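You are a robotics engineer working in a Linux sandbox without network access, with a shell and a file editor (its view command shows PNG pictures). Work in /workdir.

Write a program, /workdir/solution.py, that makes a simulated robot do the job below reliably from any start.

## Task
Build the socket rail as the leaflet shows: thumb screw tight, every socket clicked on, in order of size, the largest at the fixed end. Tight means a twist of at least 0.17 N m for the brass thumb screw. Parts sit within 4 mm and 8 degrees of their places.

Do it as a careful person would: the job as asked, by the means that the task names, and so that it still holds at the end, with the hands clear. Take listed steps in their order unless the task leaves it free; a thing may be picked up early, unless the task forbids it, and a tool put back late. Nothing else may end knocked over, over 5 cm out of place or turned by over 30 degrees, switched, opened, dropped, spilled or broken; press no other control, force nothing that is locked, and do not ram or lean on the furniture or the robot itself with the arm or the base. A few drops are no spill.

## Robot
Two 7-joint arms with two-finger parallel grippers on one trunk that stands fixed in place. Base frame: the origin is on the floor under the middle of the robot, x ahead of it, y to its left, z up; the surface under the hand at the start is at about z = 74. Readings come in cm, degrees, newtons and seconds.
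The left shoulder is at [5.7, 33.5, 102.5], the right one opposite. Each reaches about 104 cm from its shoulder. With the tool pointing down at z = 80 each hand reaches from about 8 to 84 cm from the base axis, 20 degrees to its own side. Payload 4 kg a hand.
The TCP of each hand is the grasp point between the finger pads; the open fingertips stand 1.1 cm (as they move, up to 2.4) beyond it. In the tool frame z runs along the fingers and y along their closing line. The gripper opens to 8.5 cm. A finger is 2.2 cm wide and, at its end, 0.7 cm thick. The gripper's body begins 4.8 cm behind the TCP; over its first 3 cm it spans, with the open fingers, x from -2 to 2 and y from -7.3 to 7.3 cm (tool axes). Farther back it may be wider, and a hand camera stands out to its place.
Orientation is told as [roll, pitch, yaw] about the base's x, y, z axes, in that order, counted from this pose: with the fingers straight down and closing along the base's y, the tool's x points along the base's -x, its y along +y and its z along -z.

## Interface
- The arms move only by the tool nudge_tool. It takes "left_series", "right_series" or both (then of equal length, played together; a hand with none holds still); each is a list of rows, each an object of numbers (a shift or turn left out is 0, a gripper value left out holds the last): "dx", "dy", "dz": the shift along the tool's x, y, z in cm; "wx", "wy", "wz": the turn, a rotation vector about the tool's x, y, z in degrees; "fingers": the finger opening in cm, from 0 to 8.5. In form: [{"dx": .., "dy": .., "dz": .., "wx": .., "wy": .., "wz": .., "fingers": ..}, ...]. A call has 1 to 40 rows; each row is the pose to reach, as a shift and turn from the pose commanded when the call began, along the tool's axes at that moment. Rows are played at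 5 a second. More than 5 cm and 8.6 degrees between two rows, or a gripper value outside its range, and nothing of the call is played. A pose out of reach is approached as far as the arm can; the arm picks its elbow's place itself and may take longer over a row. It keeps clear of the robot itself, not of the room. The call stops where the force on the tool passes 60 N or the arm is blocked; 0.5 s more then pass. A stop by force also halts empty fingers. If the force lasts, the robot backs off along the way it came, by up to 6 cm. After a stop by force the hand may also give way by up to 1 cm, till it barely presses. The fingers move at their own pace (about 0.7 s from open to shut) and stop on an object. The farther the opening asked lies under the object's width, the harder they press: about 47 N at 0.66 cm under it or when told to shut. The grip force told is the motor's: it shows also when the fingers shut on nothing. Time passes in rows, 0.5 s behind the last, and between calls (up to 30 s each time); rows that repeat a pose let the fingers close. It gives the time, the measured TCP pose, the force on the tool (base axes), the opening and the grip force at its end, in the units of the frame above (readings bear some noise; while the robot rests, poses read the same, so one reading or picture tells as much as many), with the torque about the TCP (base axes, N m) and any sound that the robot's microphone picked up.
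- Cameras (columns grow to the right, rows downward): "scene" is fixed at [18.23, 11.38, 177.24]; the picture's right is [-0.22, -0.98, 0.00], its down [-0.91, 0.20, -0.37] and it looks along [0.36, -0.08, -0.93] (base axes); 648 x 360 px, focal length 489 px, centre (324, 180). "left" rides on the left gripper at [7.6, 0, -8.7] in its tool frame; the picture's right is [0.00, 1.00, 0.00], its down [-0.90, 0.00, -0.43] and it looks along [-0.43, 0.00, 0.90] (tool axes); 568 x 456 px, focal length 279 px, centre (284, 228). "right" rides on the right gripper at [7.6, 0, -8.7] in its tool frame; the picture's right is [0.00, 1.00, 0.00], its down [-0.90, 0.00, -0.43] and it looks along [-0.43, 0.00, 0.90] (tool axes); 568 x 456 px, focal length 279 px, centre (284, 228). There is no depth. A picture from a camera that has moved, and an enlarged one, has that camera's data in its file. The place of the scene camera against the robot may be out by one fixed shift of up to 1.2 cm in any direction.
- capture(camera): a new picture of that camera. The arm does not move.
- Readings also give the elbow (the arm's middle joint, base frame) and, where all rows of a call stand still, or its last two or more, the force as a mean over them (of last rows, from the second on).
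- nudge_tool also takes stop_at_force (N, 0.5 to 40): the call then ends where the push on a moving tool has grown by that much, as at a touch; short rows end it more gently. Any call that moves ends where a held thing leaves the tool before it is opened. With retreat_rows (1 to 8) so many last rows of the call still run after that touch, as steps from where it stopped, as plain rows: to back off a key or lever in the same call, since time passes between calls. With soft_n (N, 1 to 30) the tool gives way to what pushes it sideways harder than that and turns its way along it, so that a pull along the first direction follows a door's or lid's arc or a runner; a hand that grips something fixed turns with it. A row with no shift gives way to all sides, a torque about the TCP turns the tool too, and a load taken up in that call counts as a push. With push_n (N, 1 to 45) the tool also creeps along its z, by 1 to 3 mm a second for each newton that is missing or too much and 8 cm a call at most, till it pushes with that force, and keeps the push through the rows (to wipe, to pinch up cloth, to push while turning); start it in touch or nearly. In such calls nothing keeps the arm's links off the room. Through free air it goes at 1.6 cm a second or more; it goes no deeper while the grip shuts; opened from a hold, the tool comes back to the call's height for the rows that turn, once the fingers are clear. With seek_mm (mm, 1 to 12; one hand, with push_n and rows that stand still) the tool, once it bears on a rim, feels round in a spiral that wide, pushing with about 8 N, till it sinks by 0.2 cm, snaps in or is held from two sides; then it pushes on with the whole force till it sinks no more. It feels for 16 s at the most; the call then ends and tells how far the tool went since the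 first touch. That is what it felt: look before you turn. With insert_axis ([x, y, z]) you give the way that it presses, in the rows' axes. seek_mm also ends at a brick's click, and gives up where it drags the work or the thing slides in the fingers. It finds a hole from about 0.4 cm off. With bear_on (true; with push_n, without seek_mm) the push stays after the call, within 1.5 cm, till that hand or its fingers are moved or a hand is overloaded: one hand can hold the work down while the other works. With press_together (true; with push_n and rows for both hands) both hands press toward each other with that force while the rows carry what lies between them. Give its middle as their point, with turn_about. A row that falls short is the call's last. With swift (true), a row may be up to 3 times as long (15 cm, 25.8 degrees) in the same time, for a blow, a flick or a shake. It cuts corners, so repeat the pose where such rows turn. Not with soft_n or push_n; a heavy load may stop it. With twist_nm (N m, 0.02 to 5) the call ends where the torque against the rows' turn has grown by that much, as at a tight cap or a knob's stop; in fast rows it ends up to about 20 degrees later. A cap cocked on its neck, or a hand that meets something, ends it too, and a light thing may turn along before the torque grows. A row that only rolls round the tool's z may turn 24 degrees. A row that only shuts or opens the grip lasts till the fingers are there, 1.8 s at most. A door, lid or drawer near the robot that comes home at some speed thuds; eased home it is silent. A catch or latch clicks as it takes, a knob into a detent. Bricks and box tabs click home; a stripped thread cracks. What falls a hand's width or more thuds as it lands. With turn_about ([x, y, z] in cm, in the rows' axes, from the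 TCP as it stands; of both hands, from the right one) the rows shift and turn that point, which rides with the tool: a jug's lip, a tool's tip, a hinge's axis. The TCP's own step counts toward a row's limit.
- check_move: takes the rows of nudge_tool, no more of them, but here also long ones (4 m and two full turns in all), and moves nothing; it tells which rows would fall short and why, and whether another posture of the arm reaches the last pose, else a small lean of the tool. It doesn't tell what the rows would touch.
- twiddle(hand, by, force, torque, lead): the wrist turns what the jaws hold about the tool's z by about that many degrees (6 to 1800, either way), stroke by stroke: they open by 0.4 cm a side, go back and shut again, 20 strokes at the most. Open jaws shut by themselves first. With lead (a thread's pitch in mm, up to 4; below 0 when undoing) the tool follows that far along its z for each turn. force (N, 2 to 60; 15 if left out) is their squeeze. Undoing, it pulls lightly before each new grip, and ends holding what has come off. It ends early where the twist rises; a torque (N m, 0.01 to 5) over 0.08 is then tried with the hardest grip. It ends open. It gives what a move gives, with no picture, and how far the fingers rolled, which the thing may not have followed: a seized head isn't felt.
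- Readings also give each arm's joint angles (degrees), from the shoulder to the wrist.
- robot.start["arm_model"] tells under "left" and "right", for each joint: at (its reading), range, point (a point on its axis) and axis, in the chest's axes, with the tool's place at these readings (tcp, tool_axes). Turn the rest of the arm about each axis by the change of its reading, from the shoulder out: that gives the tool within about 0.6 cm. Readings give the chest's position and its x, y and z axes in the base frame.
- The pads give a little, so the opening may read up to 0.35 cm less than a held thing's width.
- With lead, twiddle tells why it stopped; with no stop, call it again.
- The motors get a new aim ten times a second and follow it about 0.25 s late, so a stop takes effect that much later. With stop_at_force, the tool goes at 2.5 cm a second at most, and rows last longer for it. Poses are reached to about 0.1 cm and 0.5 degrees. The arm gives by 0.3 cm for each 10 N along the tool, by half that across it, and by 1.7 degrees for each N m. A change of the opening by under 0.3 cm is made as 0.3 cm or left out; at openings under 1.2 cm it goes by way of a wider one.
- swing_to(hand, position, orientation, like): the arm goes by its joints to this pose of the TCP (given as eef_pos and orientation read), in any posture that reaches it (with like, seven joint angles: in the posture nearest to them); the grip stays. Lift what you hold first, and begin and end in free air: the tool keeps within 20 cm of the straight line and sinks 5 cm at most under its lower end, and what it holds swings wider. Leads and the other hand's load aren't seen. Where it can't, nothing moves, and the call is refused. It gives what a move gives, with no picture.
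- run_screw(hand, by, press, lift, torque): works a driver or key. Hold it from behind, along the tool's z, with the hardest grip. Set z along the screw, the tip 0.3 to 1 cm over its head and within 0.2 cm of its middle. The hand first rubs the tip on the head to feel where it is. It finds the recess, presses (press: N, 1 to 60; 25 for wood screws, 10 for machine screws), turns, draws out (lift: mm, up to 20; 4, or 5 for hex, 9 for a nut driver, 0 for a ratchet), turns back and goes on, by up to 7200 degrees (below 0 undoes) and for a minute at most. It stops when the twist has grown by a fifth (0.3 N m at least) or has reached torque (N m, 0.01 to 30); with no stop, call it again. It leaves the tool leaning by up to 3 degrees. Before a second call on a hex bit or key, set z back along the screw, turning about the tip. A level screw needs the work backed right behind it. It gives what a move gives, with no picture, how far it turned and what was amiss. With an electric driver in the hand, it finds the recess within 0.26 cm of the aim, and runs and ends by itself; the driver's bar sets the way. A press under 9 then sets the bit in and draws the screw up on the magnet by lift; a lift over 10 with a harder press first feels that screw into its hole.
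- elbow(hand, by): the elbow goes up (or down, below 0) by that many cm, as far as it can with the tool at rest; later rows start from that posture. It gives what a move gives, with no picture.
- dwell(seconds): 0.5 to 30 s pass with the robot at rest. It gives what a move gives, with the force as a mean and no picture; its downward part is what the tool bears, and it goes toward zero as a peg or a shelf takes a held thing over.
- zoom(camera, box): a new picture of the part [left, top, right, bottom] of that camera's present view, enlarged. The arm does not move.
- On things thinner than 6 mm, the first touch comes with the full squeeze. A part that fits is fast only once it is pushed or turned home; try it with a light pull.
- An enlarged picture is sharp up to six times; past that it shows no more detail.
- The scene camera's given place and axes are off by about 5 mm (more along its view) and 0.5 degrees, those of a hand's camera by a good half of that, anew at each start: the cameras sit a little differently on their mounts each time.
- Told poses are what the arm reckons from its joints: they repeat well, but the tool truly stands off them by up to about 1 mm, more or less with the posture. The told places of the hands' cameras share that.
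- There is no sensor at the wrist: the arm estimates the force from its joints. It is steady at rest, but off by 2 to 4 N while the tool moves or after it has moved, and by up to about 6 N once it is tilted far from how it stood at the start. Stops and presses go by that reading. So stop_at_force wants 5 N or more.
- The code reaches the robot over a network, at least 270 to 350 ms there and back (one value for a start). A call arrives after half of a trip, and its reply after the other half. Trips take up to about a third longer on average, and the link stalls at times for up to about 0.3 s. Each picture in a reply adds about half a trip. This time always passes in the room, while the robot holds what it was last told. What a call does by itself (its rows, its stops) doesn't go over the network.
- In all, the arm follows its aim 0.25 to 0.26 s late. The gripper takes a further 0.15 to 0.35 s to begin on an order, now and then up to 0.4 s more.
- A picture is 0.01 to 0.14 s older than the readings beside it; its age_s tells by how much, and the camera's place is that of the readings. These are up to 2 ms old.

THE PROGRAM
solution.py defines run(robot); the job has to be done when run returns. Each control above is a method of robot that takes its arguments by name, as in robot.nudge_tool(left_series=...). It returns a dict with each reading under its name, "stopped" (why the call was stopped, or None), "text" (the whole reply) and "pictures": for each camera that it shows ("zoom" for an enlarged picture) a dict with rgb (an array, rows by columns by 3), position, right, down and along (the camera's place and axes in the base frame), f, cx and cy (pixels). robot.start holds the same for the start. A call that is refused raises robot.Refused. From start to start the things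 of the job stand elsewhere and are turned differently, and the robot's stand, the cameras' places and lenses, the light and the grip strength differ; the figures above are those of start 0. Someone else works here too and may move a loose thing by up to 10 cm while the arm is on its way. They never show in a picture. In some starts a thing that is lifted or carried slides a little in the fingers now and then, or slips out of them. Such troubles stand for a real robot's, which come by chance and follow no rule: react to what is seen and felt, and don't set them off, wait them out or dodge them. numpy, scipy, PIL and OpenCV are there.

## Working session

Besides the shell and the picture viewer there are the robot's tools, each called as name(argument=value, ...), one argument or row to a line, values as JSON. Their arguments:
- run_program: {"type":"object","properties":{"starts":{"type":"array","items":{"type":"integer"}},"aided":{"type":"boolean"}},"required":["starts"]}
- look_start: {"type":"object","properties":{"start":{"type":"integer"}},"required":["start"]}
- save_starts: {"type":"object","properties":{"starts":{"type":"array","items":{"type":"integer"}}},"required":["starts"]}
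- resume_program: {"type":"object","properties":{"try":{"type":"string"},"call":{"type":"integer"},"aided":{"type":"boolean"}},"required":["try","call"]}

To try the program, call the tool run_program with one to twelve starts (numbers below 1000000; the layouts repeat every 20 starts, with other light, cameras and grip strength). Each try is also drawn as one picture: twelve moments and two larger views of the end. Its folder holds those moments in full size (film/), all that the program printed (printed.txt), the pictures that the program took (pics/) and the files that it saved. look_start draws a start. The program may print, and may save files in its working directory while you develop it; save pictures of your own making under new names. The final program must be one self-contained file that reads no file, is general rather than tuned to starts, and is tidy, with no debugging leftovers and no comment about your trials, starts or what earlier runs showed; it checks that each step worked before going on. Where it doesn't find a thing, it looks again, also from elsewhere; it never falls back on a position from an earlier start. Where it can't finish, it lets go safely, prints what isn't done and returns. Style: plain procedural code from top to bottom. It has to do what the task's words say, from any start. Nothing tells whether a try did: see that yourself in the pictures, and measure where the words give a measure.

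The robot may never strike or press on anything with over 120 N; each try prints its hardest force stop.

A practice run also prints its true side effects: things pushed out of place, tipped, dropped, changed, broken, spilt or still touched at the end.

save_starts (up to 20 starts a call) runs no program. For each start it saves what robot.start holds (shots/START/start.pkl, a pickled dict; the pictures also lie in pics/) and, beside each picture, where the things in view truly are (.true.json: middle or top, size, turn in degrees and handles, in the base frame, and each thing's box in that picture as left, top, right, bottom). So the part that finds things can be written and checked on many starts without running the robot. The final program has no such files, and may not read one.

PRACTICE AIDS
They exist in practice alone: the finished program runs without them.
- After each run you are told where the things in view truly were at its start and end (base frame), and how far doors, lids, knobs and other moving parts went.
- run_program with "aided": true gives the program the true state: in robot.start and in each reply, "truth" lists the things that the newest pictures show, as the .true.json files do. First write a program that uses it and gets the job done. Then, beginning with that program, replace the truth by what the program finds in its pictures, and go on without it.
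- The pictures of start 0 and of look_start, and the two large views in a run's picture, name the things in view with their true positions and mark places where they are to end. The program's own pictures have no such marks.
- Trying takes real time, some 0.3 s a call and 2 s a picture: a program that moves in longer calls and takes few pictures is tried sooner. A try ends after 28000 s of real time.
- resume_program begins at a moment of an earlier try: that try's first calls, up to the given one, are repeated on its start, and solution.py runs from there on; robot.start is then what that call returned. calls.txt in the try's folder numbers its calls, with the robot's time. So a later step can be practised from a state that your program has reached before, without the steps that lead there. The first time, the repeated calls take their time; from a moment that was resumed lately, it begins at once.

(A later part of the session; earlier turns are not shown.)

```bash
cd /workdir && cat src/p04*.py src/p05*.py src/p06*.py
```

```text
# ---------------------------------------------------------------- pictures

MOUNT = np.array([7.644, 0, -8.707])
MOUNT_AXES = unit([[0, 1, 0], [-0.903, 0, -0.43], [-0.43, 0, 0.903]])


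def make_view(hand, picture):
    """A picture of a hand's camera, with the camera's pose corrected by its calibration."""
    told = turn(turn_of(np.array([picture['right'], picture['down'], picture['along']])))
    Q = told.T @ MOUNT_AXES
    p = picture['position'] - Q @ MOUNT
    pads = world['pads'][hand]
    view = {'rgb': picture['rgb'], 'f': picture['f'], 'centre': np.array([picture['cx'], picture['cy']]) - 0.5,
            'eye': p + Q @ pads['Q'].T @ (MOUNT - pads['p']), 'axes': MOUNT_AXES @ pads['Q'] @ Q.T, 'tool': (p, Q),
            'soft': cv2.GaussianBlur(picture['rgb'].astype(np.float32), (0, 0), 0.9), 'maps': {}}
    gripper = [piece @ Q.T + p for piece in gripper_pieces(reading(hand, 'grip_width'))]
    clear = ~silhouette(view, gripper[:3] + gripper[5:8], 0.06) & ~silhouette(view, gripper[3:5] + gripper[8:], 0.2)
    view['clear'] = np.pad(clear[3:-3, 3:-3], 3).astype(np.float32)
    return view


def wide_view(hand):
    return make_view(hand, command('capture', camera=hand)['pictures'][hand])


def close_view(hand, place, radius):
    """An enlarged picture of what lies within radius of a place."""
    whole = world['robot'].start['pictures'][hand]
    size = np.array(whole['rgb'].shape[1::-1])
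    p, Q = tool(hand)
    pixel, depth = project({'eye': p + Q @ MOUNT, 'axes': MOUNT_AXES @ Q.T, 'f': whole['f'],
                            'centre': np.array([whole['cx'], whole['cy']])}, place)
    half = size * np.clip(whole['f'] * radius / depth / size[1], 1 / 12, 1 / 2)
    pixel = np.clip(pixel, half, size - half)
    reply = command('zoom', camera=hand, box=np.r_[pixel - half, pixel + half].tolist())
    return make_view(hand, reply['pictures']['zoom'])


def project(view, points):
    """Pixels (column, row) and depths of points."""
    v = (points - view['eye']) @ view['axes'].T
    depth = np.maximum(v[..., 2], 0.5)
    return view['f'] * v[..., :2] / depth[..., None] + view['centre'], depth


def sample(image, pixels):
    """The image's values at pixels, zero outside it."""
    flat = np.asarray(pixels, np.float32).reshape(-1, 2)
    rows = np.pad(flat, ((0, 256 - len(flat) % 256), (0, 0))).reshape(-1, 256, 2)
    values = cv2.remap(image, rows, None, cv2.INTER_LINEAR).reshape((-1,) + image.shape[2:])
    return values[:len(flat)].reshape(pixels.shape[:-1] + image.shape[2:])


def silhouette(view, pieces, margin=0.0):
    """The pixels that convex pieces cover, with a margin in cm."""
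    image = np.zeros(view['rgb'].shape[:2], np.uint8)
    for piece in pieces:
        ahead = (piece - view['eye']) @ view['axes'][2] - 1.0
        crossings = [a + (b - a) * da / (da - db) for a, da in zip(piece[ahead < 0], ahead[ahead < 0])
                     for b, db in zip(piece[ahead > 0], ahead[ahead > 0])]
        if (ahead > 0).any():
            pixels, depth = project(view, np.vstack([piece[ahead > 0]] + crossings))
            outline = cv2.convexHull(np.round(pixels * 8).astype(np.int32))
            cv2.fillConvexPoly(image, outline, 1, shift=3)
            if margin:
                cv2.polylines(image, [outline], True, 1, 1 + int(2 * margin * view['f'] / depth.mean()), shift=3)
    return image > 0


def disc(radius):
    return cv2.getStructuringElement(cv2.MORPH_ELLIPSE, (2 * int(round(radius)) + 1,) * 2)


def brightness(view):
    """Each pixel's brightness as a share of the bench's around it."""
    if 'brightness' not in view['maps']:
        level = view['soft'] @ np.float32([1.1, 0.4, -0.5])
        bench = np.percentile(level[view['clear'] > 0], 65)
        per_cm = view['f'] / max(8.0, view['eye'][2] - BOARD_HEIGHT)
        around = cv2.resize(np.where(view['clear'] > 0, np.minimum(level, bench), 0.8 * bench).astype(np.float32),
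                            None, fx=1 / 8, fy=1 / 8, interpolation=cv2.INTER_AREA)
        around = cv2.blur(cv2.morphologyEx(around, cv2.MORPH_CLOSE, disc(per_cm * 3.5 / 8)), (5, 5))
        view['maps']['brightness'] = level / (1 + np.maximum(cv2.resize(around, level.shape[::-1]), 0.7 * bench))
    return view['maps']['brightness']


def colour_mask(view, colour):
    if colour not in view['maps']:
        r, g, b = view['soft'].transpose(2, 0, 1)
        masks = {'red': r - g - np.abs(g - b) > 0.2 * (r + 15), 'blue': b - r > 0.4 * (b + 20),
                 'brass': (g - b > 0.33 * (r + 15)) & (r > 0.9 * g)}
        plain = ~(masks['red'] | masks['blue'] | masks['brass'])
        coolness = (b + 5) / (r + 5)
        coolness /= np.percentile(coolness[plain & (view['clear'] > 0) & (brightness(view) > 0.7) & (coolness < 1.15)], 80)
        masks['dark'] = plain & (brightness(view) < np.interp(coolness, (0.95, 1.12), (0.3, 0.65)))
        per_cm = view['f'] / max(8.0, view['eye'][2] - BOARD_HEIGHT)
        for name, mask in masks.items():
            mask = cv2.morphologyEx(cv2.medianBlur(mask.astype(np.uint8), 3), cv2.MORPH_CLOSE, disc(0.2 * per_cm))
            if name == 'dark':
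                mask = cv2.morphologyEx(mask, cv2.MORPH_OPEN, disc(0.12 * per_cm))
            _, gaps, stats, _ = cv2.connectedComponentsWithStats(1 - mask, connectivity=4)
            view['maps'][name] = (mask > 0) | (stats[:, cv2.CC_STAT_AREA] < 1.2 * per_cm ** 2)[gaps]
    return view['maps'][colour]


def border_map(view, colour):
    """The distance in pixels to the border of a colour; negative inside."""
    if (colour, 'border') not in view['maps']:
        mask = colour_mask(view, colour).astype(np.uint8)
        outside, inside = (np.minimum(cv2.distanceTransform(m, cv2.DIST_L2, 5), 500) for m in (1 - mask, mask))
        view['maps'][colour, 'border'] = np.where(mask, 0.5 - inside, outside - 0.5).astype(np.float32)
    return view['maps'][colour, 'border']


# ---------------------------------------------------------------- fitting shapes to pictures

LEVEL = (0, 0, 0, 1e5, 1e5, 0, 1e4)


def seen_edges(view, part, every=1):
    """The edge points of a part that a view shows, and how each moves with the part's pose."""
    shape, M = part['shape'], stretched(part)
    edges = shape['edges'][::every]
    ray = np.linalg.solve(M, view['eye'] - part['p']) - edges[:, :3]
    front1, front2 = (edges[:, 6:9] * ray).sum(1) > 0, (edges[:, 9:12] * ray).sum(1) > 0
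    keep = (front1 ^ front2) | (front1 & front2 & (edges[:, 12] > 0))
    edges, ray, contour = edges[keep], ray[keep], (front1 ^ front2)[keep]
    normals = shape['planes'][..., :3].transpose(0, 2, 1)
    rate = ray @ normals + 1e-9
    reach = -(edges[:, :3] @ normals + shape['planes'][:, None, :, 3] + 0.004) / rate
    enter, leave = np.where(rate < 0, reach, -9).max(2), np.where(rate > 0, reach, 9).min(2)
    points = edges[:, :3] @ M.T + part['p']
    pixels, depth = project(view, points)
    keep = ~((enter < leave) & (leave > 0)).any(0)
    keep &= sample(view['clear'], pixels) > 0.99
    edges, points, pixels, depth = edges[keep], points[keep], pixels[keep], depth[keep]
    outline = (contour & ~(enter < leave).any(0))[keep]
    across = unit(np.cross(points - view['eye'], edges[:, 3:6] @ M.T))
    across *= np.where((across * ((edges[:, 6:9] + edges[:, 9:12]) @ M.T)).sum(1) < 0, -1, 1)[:, None]
    normal = across @ view['axes'][:2].T
    size = np.linalg.norm(normal, axis=1, keepdims=True)
    across = across / size
    widening = (across * ((edges[:, :3] * [1, 1, 0]) @ part['Q'].T)).sum(1)
    moves = np.c_[across, np.cross(points - part['p'], across), widening]
    return {'pixels': pixels, 'normal': normal / size, 'cm': depth / view['f'], 'outline': outline, 'moves': moves}


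def mask_gaps(view, part, seen, reach):
    """How far outside each outline point the border of the part's colour lies."""
    gaps = -sample(border_map(view, part['colour']), seen['pixels']) * seen['cm']
    return gaps, seen['outline'] / (1 + (gaps / np.where(gaps > 0, reach / 2, reach)) ** 2)


def edge_gaps(view, part, seen, reach):
    """How far outside each edge point the picture has an edge, and how clear that is."""
    step = max(0.5, reach / seen['cm'].mean() / 12)
    half = max(5, int(reach / seen['cm'].mean() / step) + 2)
    offsets = np.arange(-half, half + 1) * step
    pixels = seen['pixels'][:, None] + offsets[:, None] * seen['normal'][:, None]
    across = sample(view['soft'], pixels)
    change = across[:, 2:] - across[:, :-2]
    strength = np.linalg.norm(change, axis=2) / (step ** 0.5 * (across.mean((1, 2))[:, None] + 25))
    if part['colour']:
        border = sample(border_map(view, part['colour']), pixels[:, 1:-1])
        leaving = (np.gradient(border, axis=1) > 0) * np.exp(-(border * seen['cm'][:, None] / 0.15) ** 2)
        strength *= np.where(seen['outline'][:, None], 0.15 + 0.85 * leaving, 1)
    peak = np.zeros(strength.shape, bool)
    peak[:, 1:-1] = (strength[:, 1:-1] > strength[:, :-2]) & (strength[:, 1:-1] >= strength[:, 2:])
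    best = (peak * np.sqrt(strength) * np.exp(-(offsets[1:-1] / offsets[-1]) ** 2)).argmax(1)
    best = np.clip(best, 1, strength.shape[1] - 2)
    index = np.arange(len(best))
    before, top, after = (strength[index, best + k] for k in (-1, 0, 1))
    shift = np.clip((after - before) / (2 * (2 * top - before - after) + 1e-6), -0.5, 0.5)
    gaps = (offsets[best + 1] + shift * step) * seen['cm']
    clear = peak[index, best] * top ** 2 / (top ** 2 + 0.07 ** 2)
    return gaps, clear / (1 + (gaps / np.maximum(reach / 3, 0.6 * seen['cm'])) ** 2)


def fit(views, part, reaches, coarse=False, held=(0, 0, 0, 0, 0, 0, 1e4), slack=0.02):
    """Moves a part until its edges lie on the pictures' edges.

    held tells how firmly shift, turn and width are to stay; each view may give by about slack.
    The result's 'match' is the share of the outline that was found, 'detail' that of the inner edges.
    """
    part = dict(part)
    count = 7 + 2 * len(views)
    prior = np.r_[held, np.full(count - 7, (0.003 / slack) ** 2)]
    moved = np.zeros(count)
    for reach in reaches:
        H, g, outer, inner = np.diag(prior + 2e-3), -prior * moved, [], []
        for k, view in enumerate(views):
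            own = slice(7 + 2 * k, 9 + 2 * k)
            view = dict(view, eye=view['eye'] - moved[own] @ view['axes'][:2])
            seen = seen_edges(view, part, 3 if coarse else 1)
            if seen['outline'].sum() < 4:
                continue
            gaps, weights = (mask_gaps if coarse else edge_gaps)(view, part, seen, reach)
            outer.append(weights[seen['outline']].mean())
            inner.append(weights[~seen['outline']].sum() / (1 + (~seen['outline']).sum()))
            weights = weights * np.where(seen['outline'], 1, 0.6 if reach < 0.09 else 0.1) / seen['outline'].sum()
            J = np.zeros((len(gaps), count))
            J[:, :7], J[:, own] = seen['moves'], seen['normal']
            H += (J.T * weights) @ J
            g += J.T @ (weights * gaps)
        step = np.linalg.solve(H, g)
        step /= max(1, np.linalg.norm(step[3:6]) / 0.35)
        moved += step
        part.update(p=part['p'] + step[:3], Q=turn(np.degrees(step[3:6])) @ part['Q'],
                    wide=part.get('wide', 1) + step[6], give=moved[7:],
                    match=np.mean(outer) if outer else 0.0, detail=np.mean(inner) if inner else 0.0)
    return part


# ---------------------------------------------------------------- finding things in pictures

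def calibrate(views):
    """The pose at which a camera sees the pads of its open fingers, in the tool's axes."""
    views = [dict(view, eye=MOUNT, axes=MOUNT_AXES, clear=np.ones_like(view['clear'])) for view in views]
    pads = {'Q': np.eye(3), 'colour': None, 'shape': pad_shape(8.52)}
    shifts = np.vstack([np.zeros(3), np.eye(3) * 0.3, np.eye(3) * -0.3, block((-0.3, 0.3), (-0.2, 0.2), (-0.3, 0.3))])
    tries = [fit(views, dict(pads, p=shift), [0.3, 0.3, 0.2, 0.2, 0.1, 0.1, 0.05], held=(0, 0, 0, 3, 3, 3, 1e4), slack=1e-4)
             for shift in shifts]
    return fit(views, max(tries, key=lambda t: t['match']), [0.05, 0.04, 0.03, 0.03], slack=1e-4)


def find_rail(views):
    """The rail's pose: the long blue bar, with the dark cap at one end."""
    grid = np.stack(np.meshgrid(np.arange(25, 85, 0.2), np.arange(-55, 55, 0.2), [BOARD_HEIGHT + 1.1]), -1)[:, :, 0]
    seen, blue = 0, 0
    for view in views:
        pixels = project(view, grid)[0]
        seen = seen + sample(view['clear'], pixels)
        blue = blue + sample(view['clear'] * colour_mask(view, 'blue'), pixels)
    count, labels = cv2.connectedComponents(cv2.morphologyEx(np.uint8(blue > 0.5 * seen + 0.1), cv2.MORPH_CLOSE, disc(4)))
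    if count < 2:
        return None
    points = grid[labels == 1 + np.bincount(labels.ravel())[1:].argmax()]
    centre = points.mean(0)
    along = np.linalg.svd(points - centre, full_matrices=False)[2][0]
    low, high = np.percentile((points - centre) @ along, (0.2, 99.8))
    if abs(high - low - RAIL_LENGTH) > 3:
        return None
    shade = [np.median([brightness(view)[tuple(np.int32(pixel[::-1]))] for view in views
                        for pixel in project(view, centre + along * end[:, None])[0]
                        if sample(view['clear'], pixel[None])[0] > 0.99] or [1])
             for end in (low - np.array([0.4, 0.8, 1.2]), high + np.array([0.4, 0.8, 1.2]))]
    along, start = (along, low) if shade[1] < shade[0] else (-along, -high)
    rail = {'p': centre + along * start - 1.1 * Z, 'Q': turn(Z, heading(along)), 'colour': None, 'shape': SHAPES['rail']}
    rail = max((fit(views, dict(rail, p=rail['p'] + shift), [0.6, 0.5, 0.4, 0.3, 0.3, 0.2], held=LEVEL, slack=0.005)
                for shift in (0, 0.4 * along, -0.4 * along, 0.5 * Z, -0.5 * Z)), key=lambda t: t['match'])
    return rail if rail['match'] > 0.25 else None


def on_bench(*pieces):
    return [placed(world['rail'], piece) for piece in pieces]


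def hull_of(views, colour, voxels, accounted):
    """Which voxels the views agree to be of a colour that nothing known accounts for."""
    votes, vetoes, seen = np.zeros((3, len(voxels)))
    for view, taken in zip(views, accounted):
        if 'bench' not in view['maps']:
            open_view = silhouette(view, on_bench(TABLE)) & ~silhouette(view, on_bench(*LEAFLET)) & (view['clear'] > 0)
            things = np.uint8(sum(colour_mask(view, name) for name in ('red', 'dark', 'brass', 'blue')) > 0)
            things = cv2.dilate(things, disc(0.2 * view['f'] / (view['eye'][2] - BOARD_HEIGHT)))
            view['maps']['bench'] = open_view, open_view & (things == 0)
        open_view, bare = view['maps']['bench']
        own = open_view & colour_mask(view, colour) & ~taken
        found = sample(np.float32(np.dstack([own, bare, open_view])), project(view, voxels)[0])
        votes, vetoes, seen = votes + found[:, 0], vetoes + found[:, 1], seen + found[:, 2]
    return (votes > np.maximum(0.45 * seen, min(1.5, len(views) - 0.5))) & (vetoes < 0.2 * seen)


def orientations(kind, usual):
    """Starting turns for a fit: the ways in which a kind usually lies, or all the others."""
    if kind == 'socket':
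        lists = [(0, 0, 0)] + [(a, 90, 0) for a in range(0, 180, 36)], [(a, 50, 0) for a in range(0, 360, 60)]
    elif kind == 'screw':
        lists = ([(a, 90, 0) for a in range(0, 360, 45)],
                 [(0, 0, 0), (0, 180, 0)] + [(a, b, 0) for a in range(0, 360, 60) for b in (50, 130)])
    else:
        lists = ([(a, 0, 0) for a in range(0, 180, 45)],
                 [(a, b, c) for a in range(0, 360, 45) for b in (40, 95, 135) for c in (0, 90)]
                 + [(a, 180, 0) for a in range(0, 180, 45)])
    return Rotation.from_euler('ZYZ', lists[not usual], degrees=True).as_matrix()


def best_shape(views, kinds, seed):
    """The part of one of the kinds whose outline best fits the colour around a seed."""
    shown = [view for view in views if sample(view['clear'], project(view, seed + block((-1, 1), (-1, 1), (0,)))[0]).min() > 0]
    shown = sorted(shown or views, key=lambda view: np.linalg.norm(view['eye'] - seed) / view['f'])[:4]
    tries = []
    for usual in (True, False):
        for kind in kinds:
            held = (0, 0, 0, 0.01, 0.01, 0.01, 0.05 if kind == 'socket' else 1e4)
            for Q in orientations(kind, usual):
                part = dict(new_part(kind, seed, Q), shape=SHAPES['screw head' if kind == 'screw' else kind], held=held)
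                tries.append(fit(shown, part, [1.0, 0.7, 0.5, 0.4], True, held, 0.002))
        tries = [t for t in tries if 0.7 < t['wide'] < 1.35 and np.linalg.norm(middle(t) - seed) < 2.5]
        tries = sorted(tries, key=lambda t: -t['match'])
        leaders = [t for kind in kinds for t in [t for t in tries if t['kind'] == kind][:2 if usual else 5]]
        leaders = [fit(shown, t, [0.4, 0.3, 0.3, 0.25, 0.2, 0.2], True, t['held'], 0.005) for t in leaders]
        best = max(leaders, key=lambda t: t['match'], default=None)
        if best and best['match'] > 0.82:
            break
    return best and dict(best, shape=SHAPES[best['kind']], views=shown)


def hex_end_up(part, views):
    """The socket turned so that its z points to the end with the printed size, and whether that is clear."""
    sides, heights = ring(SOCKET_RADIUS, 0, 60), np.arange(0.45, 3.4, 0.1)
    light = np.zeros(len(heights))
    for view in views:
        points = placed(part, sides[:, None] + heights[:, None] * Z)
        facing = (unit(view['eye'] - points[:, 15]) * unit(sides @ part['Q'].T)).sum(1) > 0.25
        pixels = project(view, points[facing])[0]
        shade = sample(brightness(view), pixels)
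        printed = np.clip(shade - np.median(shade[:, 9:21], axis=1, keepdims=True) - 0.1, 0, 0.2)
        light += (printed * sample(view['clear'], pixels).min(1, keepdims=True)).sum(0)
    ends = light[:8].sum(), light[-8:].sum()
    if ends[0] > ends[1]:
        part = dict(part, p=placed(part, HEIGHTS['socket'] * Z), Q=part['Q'] @ turn(X, 180))
    return part, max(ends) > 1 + 3 * min(ends)


def new_lump(colour, centre, points, volume):
    """Something of a colour whose kind and pose are not known."""
    points = ((points - centre)[:, None] + block((-0.3, 0.3), (-0.3, 0.3), (0.2,))).reshape(-1, 3)
    return {'kind': 'lump', 'name': 'lump', 'colour': colour, 'p': centre, 'Q': np.eye(3),
            'shape': {'pieces': [points]}, 'volume': volume}


def find_parts(views, centre, radius, sharp):
    """What lies loose within radius of a place. What is not told in sharp views stays a 'lump' of its colour."""
    pitch = 0.4
    span = np.arange(-radius, radius, pitch)
    ground = np.stack(np.meshgrid(centre[0] + span, centre[1] + span, world['rail']['p'][2:], indexing='ij'), -1)[:, :, 0]
    on_table = (ground - world['rail']['p']) @ world['rail']['Q']
    inside = ((on_table > TABLE.min(0) + 2) & (on_table < TABLE.max(0) - 2))[..., :2].all(2)
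    inside &= np.linalg.norm((ground - centre)[..., :2], axis=2) < radius
    cells = np.repeat(np.argwhere(inside), 15, 0)
    voxels = ground[tuple(cells.T)] + np.tile(np.arange(15) * pitch - 0.9, inside.sum())[:, None] * Z
    free = clearance(height_map(0, loose=False), voxels) > 0.15
    cells, voxels = cells[free], voxels[free]
    known = on_bench(END_CAP) + [piece for part in world['mounted'] for piece in pieces_of(part)]
    accounted = [silhouette(view, known, 0.3) for view in views]
    found = []
    for colour, least in (('red', 1.5), ('brass', 0.8), ('dark', 2.0)):
        alive = np.flatnonzero(hull_of(views, colour, voxels, accounted))
        for _ in range(20):
            thickness = np.zeros(inside.shape)
            np.add.at(thickness, tuple(cells[alive].T), 1)
            peak = np.unravel_index(ndimage.gaussian_filter(thickness, 1.8).argmax(), inside.shape)
            apart = np.linalg.norm(cells[alive] - peak, axis=1) * pitch
            if (apart < 1.7).sum() * pitch ** 3 < least:
                break
            seed = voxels[alive[apart < 1.7]].mean(0)
            part = sharp and best_shape(views, [kind for kind in COLOURS if COLOURS[kind] == colour], seed)
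            if part and part['match'] > 0.5:
                alive = alive[apart > 1.2]
                accounted = [taken | silhouette(view, pieces_of(part), 0.25) for view, taken in zip(views, accounted)]
                alive = alive[hull_of(views, colour, voxels[alive], accounted)]
            else:
                part = new_lump(colour, seed, voxels[alive[apart < 2.8]], (apart < 2.8).sum() * pitch ** 3)
                alive = alive[apart > 2.8]
            found.append(part)
    return found


def sharpen(part):
    """A roughly posed part, fitted closely to the edges in its views; a lump if that stays in doubt."""
    kind, views = part['kind'], part['views']
    starts = [part]
    if kind == 'screw':
        level = frame(part['Q'][:, 2] * [1, 1, 0] + 1e-6 * X, Z)
        starts += [new_part(kind, middle(part), turn(Z, a + b) @ level) for a in (0, 180) for b in (-14, 0, 14)]
        starts = [dict(start, colour=None) for start in starts]
    held = (0, 0, 0, 0, 0, 0, 0 if kind == 'socket' else 1e4)
    part = max((fit(views, start, [0.3, 0.25, 0.2, 0.15, 0.12, 0.1, 0.08, 0.08], held=held, slack=0.03)
                for start in starts), key=lambda t: t['match'])
    sure = part['match'] > 0.5
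    if kind == 'socket':
        part, legible = hex_end_up(part, views)
        misfit = np.abs(SOCKET_WIDTHS - 2 * SOCKET_RADIUS * part['wide'])
        part.update(name=STEPS[10 + misfit.argmin()], wide=SOCKET_WIDTHS[misfit.argmin()] / (2 * SOCKET_RADIUS))
        sure = sure and legible and misfit.min() < 0.055
    if not sure:
        return new_lump(COLOURS[kind], middle(part), np.vstack(pieces_of(part)), 10)
    z = Z if tilt_of(part) < 4 else part['Q'][:, 2]
    y = part['Q'][:, 1] if kind in ('clip', 'stop') else np.cross(Z, z) + 1e-3 * Y
    return dict(new_part(kind, middle(part), frame(z, y), part['wide']), name=part['name'], match=part['match'])
```

```bash
cd /workdir && cat src/p08*.py src/p09*.py src/p10*.py
```

```text
# ---------------------------------------------------------------- looking

def calibrate_camera(hand):
    set_fingers(hand, 8.5)
    for x, y, yaw in ((30, 22, 45), (33, 14, 90), (32, 28, 135)):
        go(hand, np.array([x, SIDE[hand] * y, BOARD_HEIGHT + 15]), pointing_down(SIDE[hand] * yaw))
        p, Q = tool(hand)
        pads = calibrate([close_view(hand, p + Q @ [0, side * 4.6, -0.5], 2.4) for side in (1, -1)])
        if pads['match'] > 0.65:
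            world['pads'][hand] = pads
            return
    raise Setback(f'the {hand} camera does not show its fingers clearly')


def survey_views(stations):
    views = []
    for hand in HANDS:
        make_way_for(hand)
        set_fingers(hand, 8.5)
        for x, y, yaw in stations:
            go(hand, np.array([x, SIDE[hand] * y, BOARD_HEIGHT + 31]), pointing_down(SIDE[hand] * yaw))
            views.append(wide_view(hand))
    return views


NEAR_STATIONS = ((48, 30, 90), (62, 30, 90), (62, 8, 90), (46, 8, 90))
FAR_STATIONS = ((30, 12, 90), (38, 30, 180), (50, 5, 180), (55, 12, 30), (58, 33, 30))


def look_from_around(hand, place, radius, count=3):
    make_way_for(hand)
    set_fingers(hand, 8.5)
    views = []
    for p, Q, q in vantage_points(hand, place, count):
        travel(hand, p, Q, q)
        views.append(close_view(hand, place, radius))
    return views


def hand_for(place):
    return 'left' if place[1] > 0 else 'right'


def look_at(place):
    """Brings the map up to date around a place."""
    views = look_from_around(hand_for(place), place, 8)
    found = [part if part['kind'] == 'lump' else sharpen(part) for part in find_parts(views, place, 7, True)]
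    found = [part for part in found if distance(middle(part)[:2], place[:2]) < (4.5 if part['kind'] == 'lump' else 6)]
    kept = [old for old in world['parts'] if distance(middle(old)[:2], place[:2]) > 4.5]
    world['parts'] = found + [old for old in kept if not any(alike(old, new) for new in found)]


def alike(a, b):
    """Whether two entries of the map stand for the same thing."""
    rough = 'lump' in (a['kind'], b['kind'])
    return a['colour'] == b['colour'] and distance(middle(a)[:2], middle(b)[:2]) < (2.6 if rough else 1.5)


def survey(views):
    """Maps the whole bench roughly; what is known closely stays if it still shows."""
    lumps = find_parts(views, placed(world['rail'], [14, -5, 0]), 65, False)
    known = [part for part in world['parts'] if part['kind'] != 'lump' and any(alike(part, lump) for lump in lumps)]
    world['parts'] = known + [lump for lump in lumps if not any(alike(part, lump) for part in known)]


def missing():
    return Counter(STEPS) - Counter(part['name'] for part in world['parts'] + world['mounted'])


def take_stock():
    """Looks at one lump after the other, then all over the bench, until every part is known."""
    for stations in (None, NEAR_STATIONS, FAR_STATIONS + NEAR_STATIONS):
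        if stations:
            views = survey_views(stations)
            if stations is not NEAR_STATIONS:
                world['parts'] = []
            survey(views)
        place, tried = np.array([60, -60, 0]), []
        while missing():
            lumps = [part for part in world['parts'] if part['kind'] == 'lump'
                     and sum(distance(part['p'], other) < 3 for other in tried) < 2]
            if not lumps:
                break
            place = min(lumps, key=lambda lump: distance(lump['p'], place) + 100 * (lump['volume'] < 5))['p']
            tried.append(place)
            look_at(place)
        else:
            world['parts'] = [part for part in world['parts'] if part['kind'] != 'lump']
            return


def locate_rail():
    """Finds the rail and the lumps in wide pictures, then measures the rail's two ends closely."""
    for stations in (NEAR_STATIONS, FAR_STATIONS + NEAR_STATIONS):
        views = survey_views(stations)
        world['rail'] = find_rail(views)
        if world['rail']:
            break
    else:
        raise Setback('the rail is not to be seen')
    survey(views)
    ends = placed(world['rail'], [[RAIL_LENGTH - 1, 0, 1], [0, 0, 1]])
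    views = look_from_around('left', ends[0], 5, 2) + look_from_around('right', ends[1], 5, 3)
    world['rail'] = fit(views, world['rail'], [0.3, 0.25, 0.2, 0.15, 0.1, 0.08, 0.06], held=LEVEL, slack=0.03)


def refit(hand, part, hidden_by=()):
    """A part as one close picture shows it, given that it rests where it was thought to; None if it doesn't."""
    view = close_view(hand, middle(part), 4)
    view['clear'] *= ~silhouette(view, [piece for other in hidden_by for piece in pieces_of(other)], 0.1)
    start = dict(part, colour=None if part['kind'] == 'screw' else part['colour'])
    held = (0.01, 0.01, 0.3, 1e3, 1e3, 0.01 if part['kind'] != 'socket' else 1e3, 1e4)
    seen = fit([view], start, [0.4, 0.3, 0.25, 0.2, 0.15, 0.1, 0.08, 0.06], held=held, slack=0.001)
    if seen['match'] > 0.45 and distance(middle(seen), middle(part)) < 0.6:
        return dict(seen, colour=part['colour'])


def refit_held(hand):
    """Measures anew how the held part sits in the fingers."""
    held = world['held']
    view = close_view(hand, middle(carried(held, *tool(hand))), 3.5)
    border_map(view, held['colour'])
    p, Q = view['tool']
    view = dict(view, eye=(view['eye'] - p) @ Q, axes=view['axes'] @ Q)
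    firm = (0.002, 1, 0.002, 1, 0.002, 1, 1e4)
    start = dict(held, colour=None if held['kind'] == 'screw' else held['colour'])
    starts = [start, fit([view], held, [1.0, 0.7, 0.5, 0.4, 0.3, 0.2], True, firm, 0.001)]
    seen = max((fit([view], dict(t, colour=start['colour']), [0.3, 0.25, 0.2, 0.15, 0.1, 0.08, 0.06], held=firm, slack=0.001)
                for t in starts), key=lambda t: t['match'])
    if seen['match'] < 0.4:
        raise Setback(f'the {held["name"]} does not sit in the fingers as it should')
    world['held'] = dict(seen, colour=held['colour'])


# ---------------------------------------------------------------- choosing grips
# A hold is a part in the tool's axes. A goal tells where and how tilted a part may be set down.

HOVER = 6.5
PAD_SPOTS = ((0, 1.3), (0, 0.9), (0.4, 0.9), (-0.4, 0.9), (0, 0.5), (0.3, 0.5), (-0.3, 0.5), (0.6, 0.5), (-0.6, 0.5))
ALL_ROUND = [turn(Z, a) @ Y for a in range(0, 180, 15)]


def grips_of(part):
    """Where a part can be pinched by its faces: spot and closing axis in its own axes, width, and a penalty."""
    grips = {'clip': [(1.85, Y, 1.24, 0), (1.85, X, 1.24, 0.3), (0.9, X, 3.8, 2), (1.0, Y, 2.8, 2)],
             'stop': [(1.85, Y, 2.4, 0), (1.85, X, 2.2, 0.3), (0.9, X, 2.7, 1.5), (1.0, Y, 2.8, 2)],
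             'screw': [(3.8, y, 2.44, 0) for y in ALL_ROUND] + [(1.4, y, 0.58, 2) for y in ALL_ROUND] + [(2.2, Z, 4.4, 3)],
             'socket': [(2.3, y, 2 * SOCKET_RADIUS * part['wide'], 0) for y in ALL_ROUND] + [(1.9, Z, 3.8, 3)]}
    return [(height * Z, *rest) for height, *rest in grips[part['kind']]]


def rough_grips(part):
    """Pinches of a part as a whole, from any side."""
    corners, centre = np.vstack(pieces_of(part)), middle(part)
    grips = []
    for axis in (turn(Z, a) @ turn(X, b) @ Y for a in range(0, 180, 15) for b in (-25, 0, 25)):
        low, high = np.sort((corners - centre) @ axis)[[0, -1]]
        spot = np.linalg.solve(stretched(part), centre + axis * (low + high) / 2 - part['p'])
        grips.append((spot, axis @ part['Q'], high - low, high - low))
    return grips


def tool_for(hold, part):
    """The tool's pose at which what it holds has the part's pose."""
    Q = part['Q'] @ hold['Q'].T
    return part['p'] - Q @ hold['p'], Q


def way_out(Q):
    """The steepest direction in which the fingers can slide off a part."""
    y = Q[..., 1]
    return unit(Z - y * y[..., 2:])


def strain(Q):
    """How awkward the tool's attitude is near the bench."""
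    lean, slope = np.degrees(np.arctan2(Q[2, 0], -Q[2, 2])), np.degrees(np.arcsin(np.clip(Q[2, 1], -1, 1)))
    if not -47 < lean < 68 or abs(slope) > 42:
        return np.inf
    return (lean / (60 if lean > 0 else 40)) ** 2 + (slope / 20) ** 2


def attitude_for(Q, tilt, now):
    """The easiest attitude of the tool that gives a part, held with the axes Q, a tilt; with None, the present one."""
    if tilt is None:
        return now
    if abs(Q[1, 2]) > 0.9:
        return pointing_down(0, 0 if tilt == 90 else 180)
    upright = np.degrees(np.arctan2(Q[0, 2], -Q[2, 2]))
    return min(pointing_down(0, upright + tilt), pointing_down(0, upright - tilt), key=strain)


@lru_cache
def gripper_points(opening):
    """Points on the fingers, and on the rest of the hand."""
    pieces = gripper_pieces(opening)
    return surface_points(pieces[:3] + pieces[5:8], 0.45), surface_points(pieces[3:5] + pieces[8:] + WRIST_PIECES, 1.2)


def has_room(p, Q, openings, maps):
    """For each pose, whether fingers and hand clear the bench there and on the way out."""
    good = np.ones(len(p), bool)
    for rise, opening in [(0, w) for w in openings] + [(r, openings[-1]) for r in (1.5, 3)] + [(HOVER, 8.5)]:
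        for points, heights, least in zip(gripper_points(opening), maps, (0.12, 0.5)):
            if good.any():
                at = p[good] + rise * way_out(Q[good])
                good[good] = clearance(heights, posed(points, at, Q[good])).min(1) > least
    return good


def clears_part(part, p, Q, width, opening):
    """Whether the fingers come to their place without touching the part."""
    points = [gripper_points(width + 0.3)[0] @ Q.T + p]
    points += [gripper_points(opening)[0] @ Q.T + p + rise * way_out(Q) for rise in (0, 0.7, 1.5, 2.5)]
    points = (np.vstack(points) - part['p']) @ np.linalg.inv(stretched(part)).T
    return depth_in(part['shape']['planes'], points[np.linalg.norm(points - 2 * Z, axis=1) < 3.5]).max(initial=-1) < -0.08


def hover_postures(hand, p, Q, heights):
    """The postures over the poses, and whether both pose and posture can be had."""
    q, good = reachable(hand, p + HOVER * way_out(Q), Q, heights)
    if good.any():
        lower, usable = inverse(hand, p[good], Q[good], q[good])
        good[good] = usable & (lower[:, 3] > 22) & (np.abs(lower[:, 5]) > 10) & (arm_room(hand, lower, heights) > 1)
    return q, good


def placement(hand, hold, goal, maps, q_from):
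    """The tool's pose that sets the held part down at the goal, and the posture over it; None if there is none."""
    attitude = attitude_for(hold['Q'], goal['tilt'], forward(hand, q_from)[1][0])
    Q = turn(np.outer(goal['yaws'], Z)) @ attitude
    if 'along' in goal:
        Q = Q[np.abs(Q @ hold['Q'][:, 0] @ goal['along']) > 0.9]
    if strain(attitude) > goal.get('strain', 9) or not len(Q) or not len(goal['spots']):
        return None
    foot = Q @ middle(hold)
    foot[:, 2] = (Q @ np.vstack(pieces_of(hold)).T)[:, 2].min(1)
    for spot in goal['spots']:
        p = spot - foot
        good = has_room(p, Q, (hold['width'], hold['opening']), maps)
        if goal['tilt'] == 90 and good.any():
            again = np.array([pointing_down(heading(z), 60) for z in Q @ hold['Q'][:, 2]])
            at = spot + 1.5 * Z - 1.2 * again[:, :, 2]
            good &= has_room(at, again, (4.5,), maps) & hover_postures(goal['next'], at, again, maps[1])[1]
        if good.any():
            q, usable = hover_postures(hand, p[good], Q[good], maps[1])
            if usable.any():
                best = (np.abs(q - q_from) @ [1, 1, 2, 1, 1, 1, 0.3] + 1e4 * ~usable).argmin()
                return p[good][best], Q[good][best], q[best]


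def maps_without(part):
    return height_map(0.2, without=part), height_map(0.9, without=part)


def plan_grip(hand, part, goal):
    """The best hold by which the hand can take a part and set it down at the goal; None if there is none."""
    maps, roomy = maps_without(part), height_map(0.55, without=part)
    ways = []
    for spot, axis, width, penalty in goal.get('grips') or grips_of(part):
        downward = np.cross(axis, np.cross(axis, Z + 1e-6 * X))
        for z in turn(np.outer(range(0, 360, 15), axis)) @ downward:
            for Q in (part['Q'] @ frame(z, axis), part['Q'] @ frame(z, -axis)):
                if strain(Q) < 9:
                    there = strain(attitude_for(Q.T @ part['Q'], goal['tilt'], Q))
                    if there <= goal.get('strain', 9):
                        ways.append((penalty + there + strain(Q), placed(part, spot), Q, width))
    if not ways:
        return None
    axes = np.array([way[2] for way in ways])
    q, good = hover_postures(hand, np.array([way[1] for way in ways]) - 1.5 * axes[:, :, 2], axes, maps[1])
    options = []
    for k in np.flatnonzero(good):
        cost, centre, Q, width = ways[k]
        cost += abs(q[k, 6]) / 400 + abs(q[k, 2]) / 100
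        for shift, depth in goal.get('pad spots', PAD_SPOTS):
            p = centre - Q @ [shift, 0, fingertip(width) - depth]
            for opening, penalty in ((width + 1.3, 0), (width + 0.6, 0.8)):
                cramped = clearance(roomy, gripper_points(opening)[0][::3] @ Q.T + p).min() < 0.12
                options.append((cost + penalty + 0.8 * abs(shift) - 0.7 * depth + 0.6 * cramped, k, p, opening))
    rejected = set()
    for cost, k, p, opening in sorted(options, key=lambda option: option[0]):
        _, _, Q, width = ways[k]
        if k in rejected or not has_room(p[None], Q[None], (width, opening), maps)[0]:
            continue
        if clears_part(part, p, Q, width, opening):
            hold = dict(relative(part, p, Q), hand=hand, width=width, opening=opening, posture=q[k], cost=cost,
                        rough=goal['tilt'] is None)
            if placement(hand, hold, goal, maps, q[k]):
                return hold
            rejected.add(k)


def free_ground(hand, part, tilt):
    """The goal of setting a part down nearby, on level ground with nothing near that the hand reaches with ease."""
    heights = height_map(0, without=part)[::5, ::5]
    level = cv2.dilate(heights, disc(10)) - cv2.erode(heights, disc(6)) < 0.05
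    rows, columns = np.nonzero(level)
    points = np.c_[columns / 2, rows / 2 - 100, heights[level]]
    reach = np.linalg.norm(points[:, :2] - world['arms'][hand]['point'][1, :2], axis=1)
    on_table = (points - world['rail']['p']) @ world['rail']['Q']
    points = points[((on_table > TABLE.min(0) + 18) & (on_table < TABLE.max(0) - 18))[:, :2].all(1)
                    & (points[:, 0] > 37) & (reach < 62) & (points[:, 2] < world['rail']['p'][2] + 0.1)]
    spots = []
    while len(points) and len(spots) < 12:
        spots.append(points[np.linalg.norm(points - middle(part), axis=1).argmin()])
        points = points[np.linalg.norm(points - spots[-1], axis=1) > 7]
    return {'spots': spots, 'yaws': range(0, 360, 30), 'tilt': tilt, 'next': hand,
            'grips': rough_grips(part) if tilt is None else None}


# ---------------------------------------------------------------- taking and setting down

def forget(part):
    world['parts'] = [other for other in world['parts'] if other is not part]


def grasp(part, hold):
    """Closes the fingers on a part, having seen that it is still there. Returns the hold as it came out."""
    hand = hold['hand']
    world['place'] = middle(part)
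    p, Q = tool_for(hold, part)
    make_way_for(hand)
    set_fingers(hand, 8.5)
    travel(hand, p + HOVER * way_out(Q), Q, hold['posture'])
    seen = refit(hand, part)
    if not seen:
        raise Setback(f'the {part["name"]} is not where it was')
    p, Q = tool_for(hold, seen)
    set_fingers(hand, hold['opening'])
    nudge(hand, p + 3 * way_out(Q), Q, stop_at_force=8)
    nudge(hand, p, Q, stop_at_force=8)
    if distance(tool(hand)[0], p) > 0.3:
        raise Setback(f'something is in the way of the fingers at the {part["name"]}')
    width = set_fingers(hand, 0)
    tolerance = hold['width'] - 0.4 if hold.get('rough') else 0.06 if part['kind'] == 'socket' else 0.2
    if abs(width - hold['width'] + 0.02) > tolerance:
        raise Setback(f'the fingers closed to {width} cm on the {part["name"]}')
    shift = (p - tool(hand)[0]) @ Q * [1, 0, 1]
    return dict(hold, p=hold['p'] + shift, width=width)


def take(part, hold):
    world['held'] = grasp(part, hold)
    forget(part)
    p, Q = tool(hold['hand'])
    nudge(hold['hand'], p + 3.5 * way_out(Q), step=1.0)


def let_go(hand, opening):
    """Opens the fingers and draws them off upward."""
    world['held'] = None
    set_fingers(hand, opening)
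    p, Q = tool(hand)
    nudge(hand, p + HOVER * way_out(Q), stop_at_force=20)


def carry_to(goal):
    """Brings the held part over its goal. Returns the tool's pose at the goal."""
    hold = world['held']
    hand = hold['hand']
    found = placement(hand, hold, goal, maps_without(None), reading(hand, 'joint angles'))
    if not found:
        raise Setback(f'there is no room to set the {hold["name"]} down')
    p, Q, q = found
    travel(hand, p + 5 * way_out(Q), Q, q)
    return p, Q


def set_down(goal):
    """Sets the held part down by touch and enters it in the map."""
    hold = world['held']
    hand = hold['hand']
    p, Q = carry_to(goal)
    part = carried(hold, p, Q)
    world['place'] = middle(part)
    nudge(hand, p + 1.0 * Z, Q, stop_at_force=8)
    touch = nudge(hand, p - 0.15 * Z, Q, step=0.3, stop_at_force=6)
    if tool(hand)[0][2] > p[2] + 0.9:
        raise Setback(f'something is in the way of the {hold["name"]}')
    if touch['stopped']:
        nudge(hand, tool(hand)[0] + 0.1 * Z)
    world['parts'].insert(0, dict(part, Q=frame(Z, part['Q'][:, 1])) if goal['tilt'] == 0 else part)
    let_go(hand, hold['opening'])
    if goal['tilt'] != 0:
        look_at(middle(part))


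def move(part, goal, hands):
    """Takes a part to a goal with the first hand that can; tells whether one could."""
    for hand in hands:
        hold = plan_grip(hand, part, goal)
        if hold:
            take(part, hold)
            set_down(goal)
            return True
    return False


def move_aside(part, hand):
    """Takes a part to free ground within the hand's reach, upright if that can be done in one go."""
    tilts = {'socket': (0, 90), 'screw': (90,)}.get(part['kind'], (0, 15, 30, 90))
    hands = sorted(HANDS, key=lambda other: other != hand_for(middle(part)))
    return any(move(part, free_ground(hand, part, tilt), hands) for tilt in tilts + (None,))


def make_handy(part, hand):
    """Moves a part to where it is easier to take, or else one of the parts that hem it in."""
    others = [other for other in world['parts'] if other['kind'] != 'lump' and distance(middle(other), middle(part)) < 9]
    for other in sorted(others, key=lambda other: distance(middle(other), middle(part))):
        if move_aside(other, hand if other is part else hand_for(middle(other))):
            return
    raise Setback(f'there is no way to take the {part["name"]}')


def loose(name):
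    parts = [part for part in world['parts'] if part['name'] == name]
    if not parts:
        raise Setback(f'the {name} is not to be found')
    return parts


def fetch(name, hand, goal):
    """Takes a part in a hold that suits the goal, standing it up or bringing it nearer first where that is needed."""
    for _ in range(6):
        plans = [(part, plan_grip(hand, part, goal)) for part in loose(name)]
        part, hold = min(plans, key=lambda plan: plan[1]['cost'] if plan[1] else 100 + tilt_of(plan[0]))
        if hold:
            return take(part, hold)
        make_handy(part, hand)
    raise Setback(f'the {name} does not come to lie well')
```

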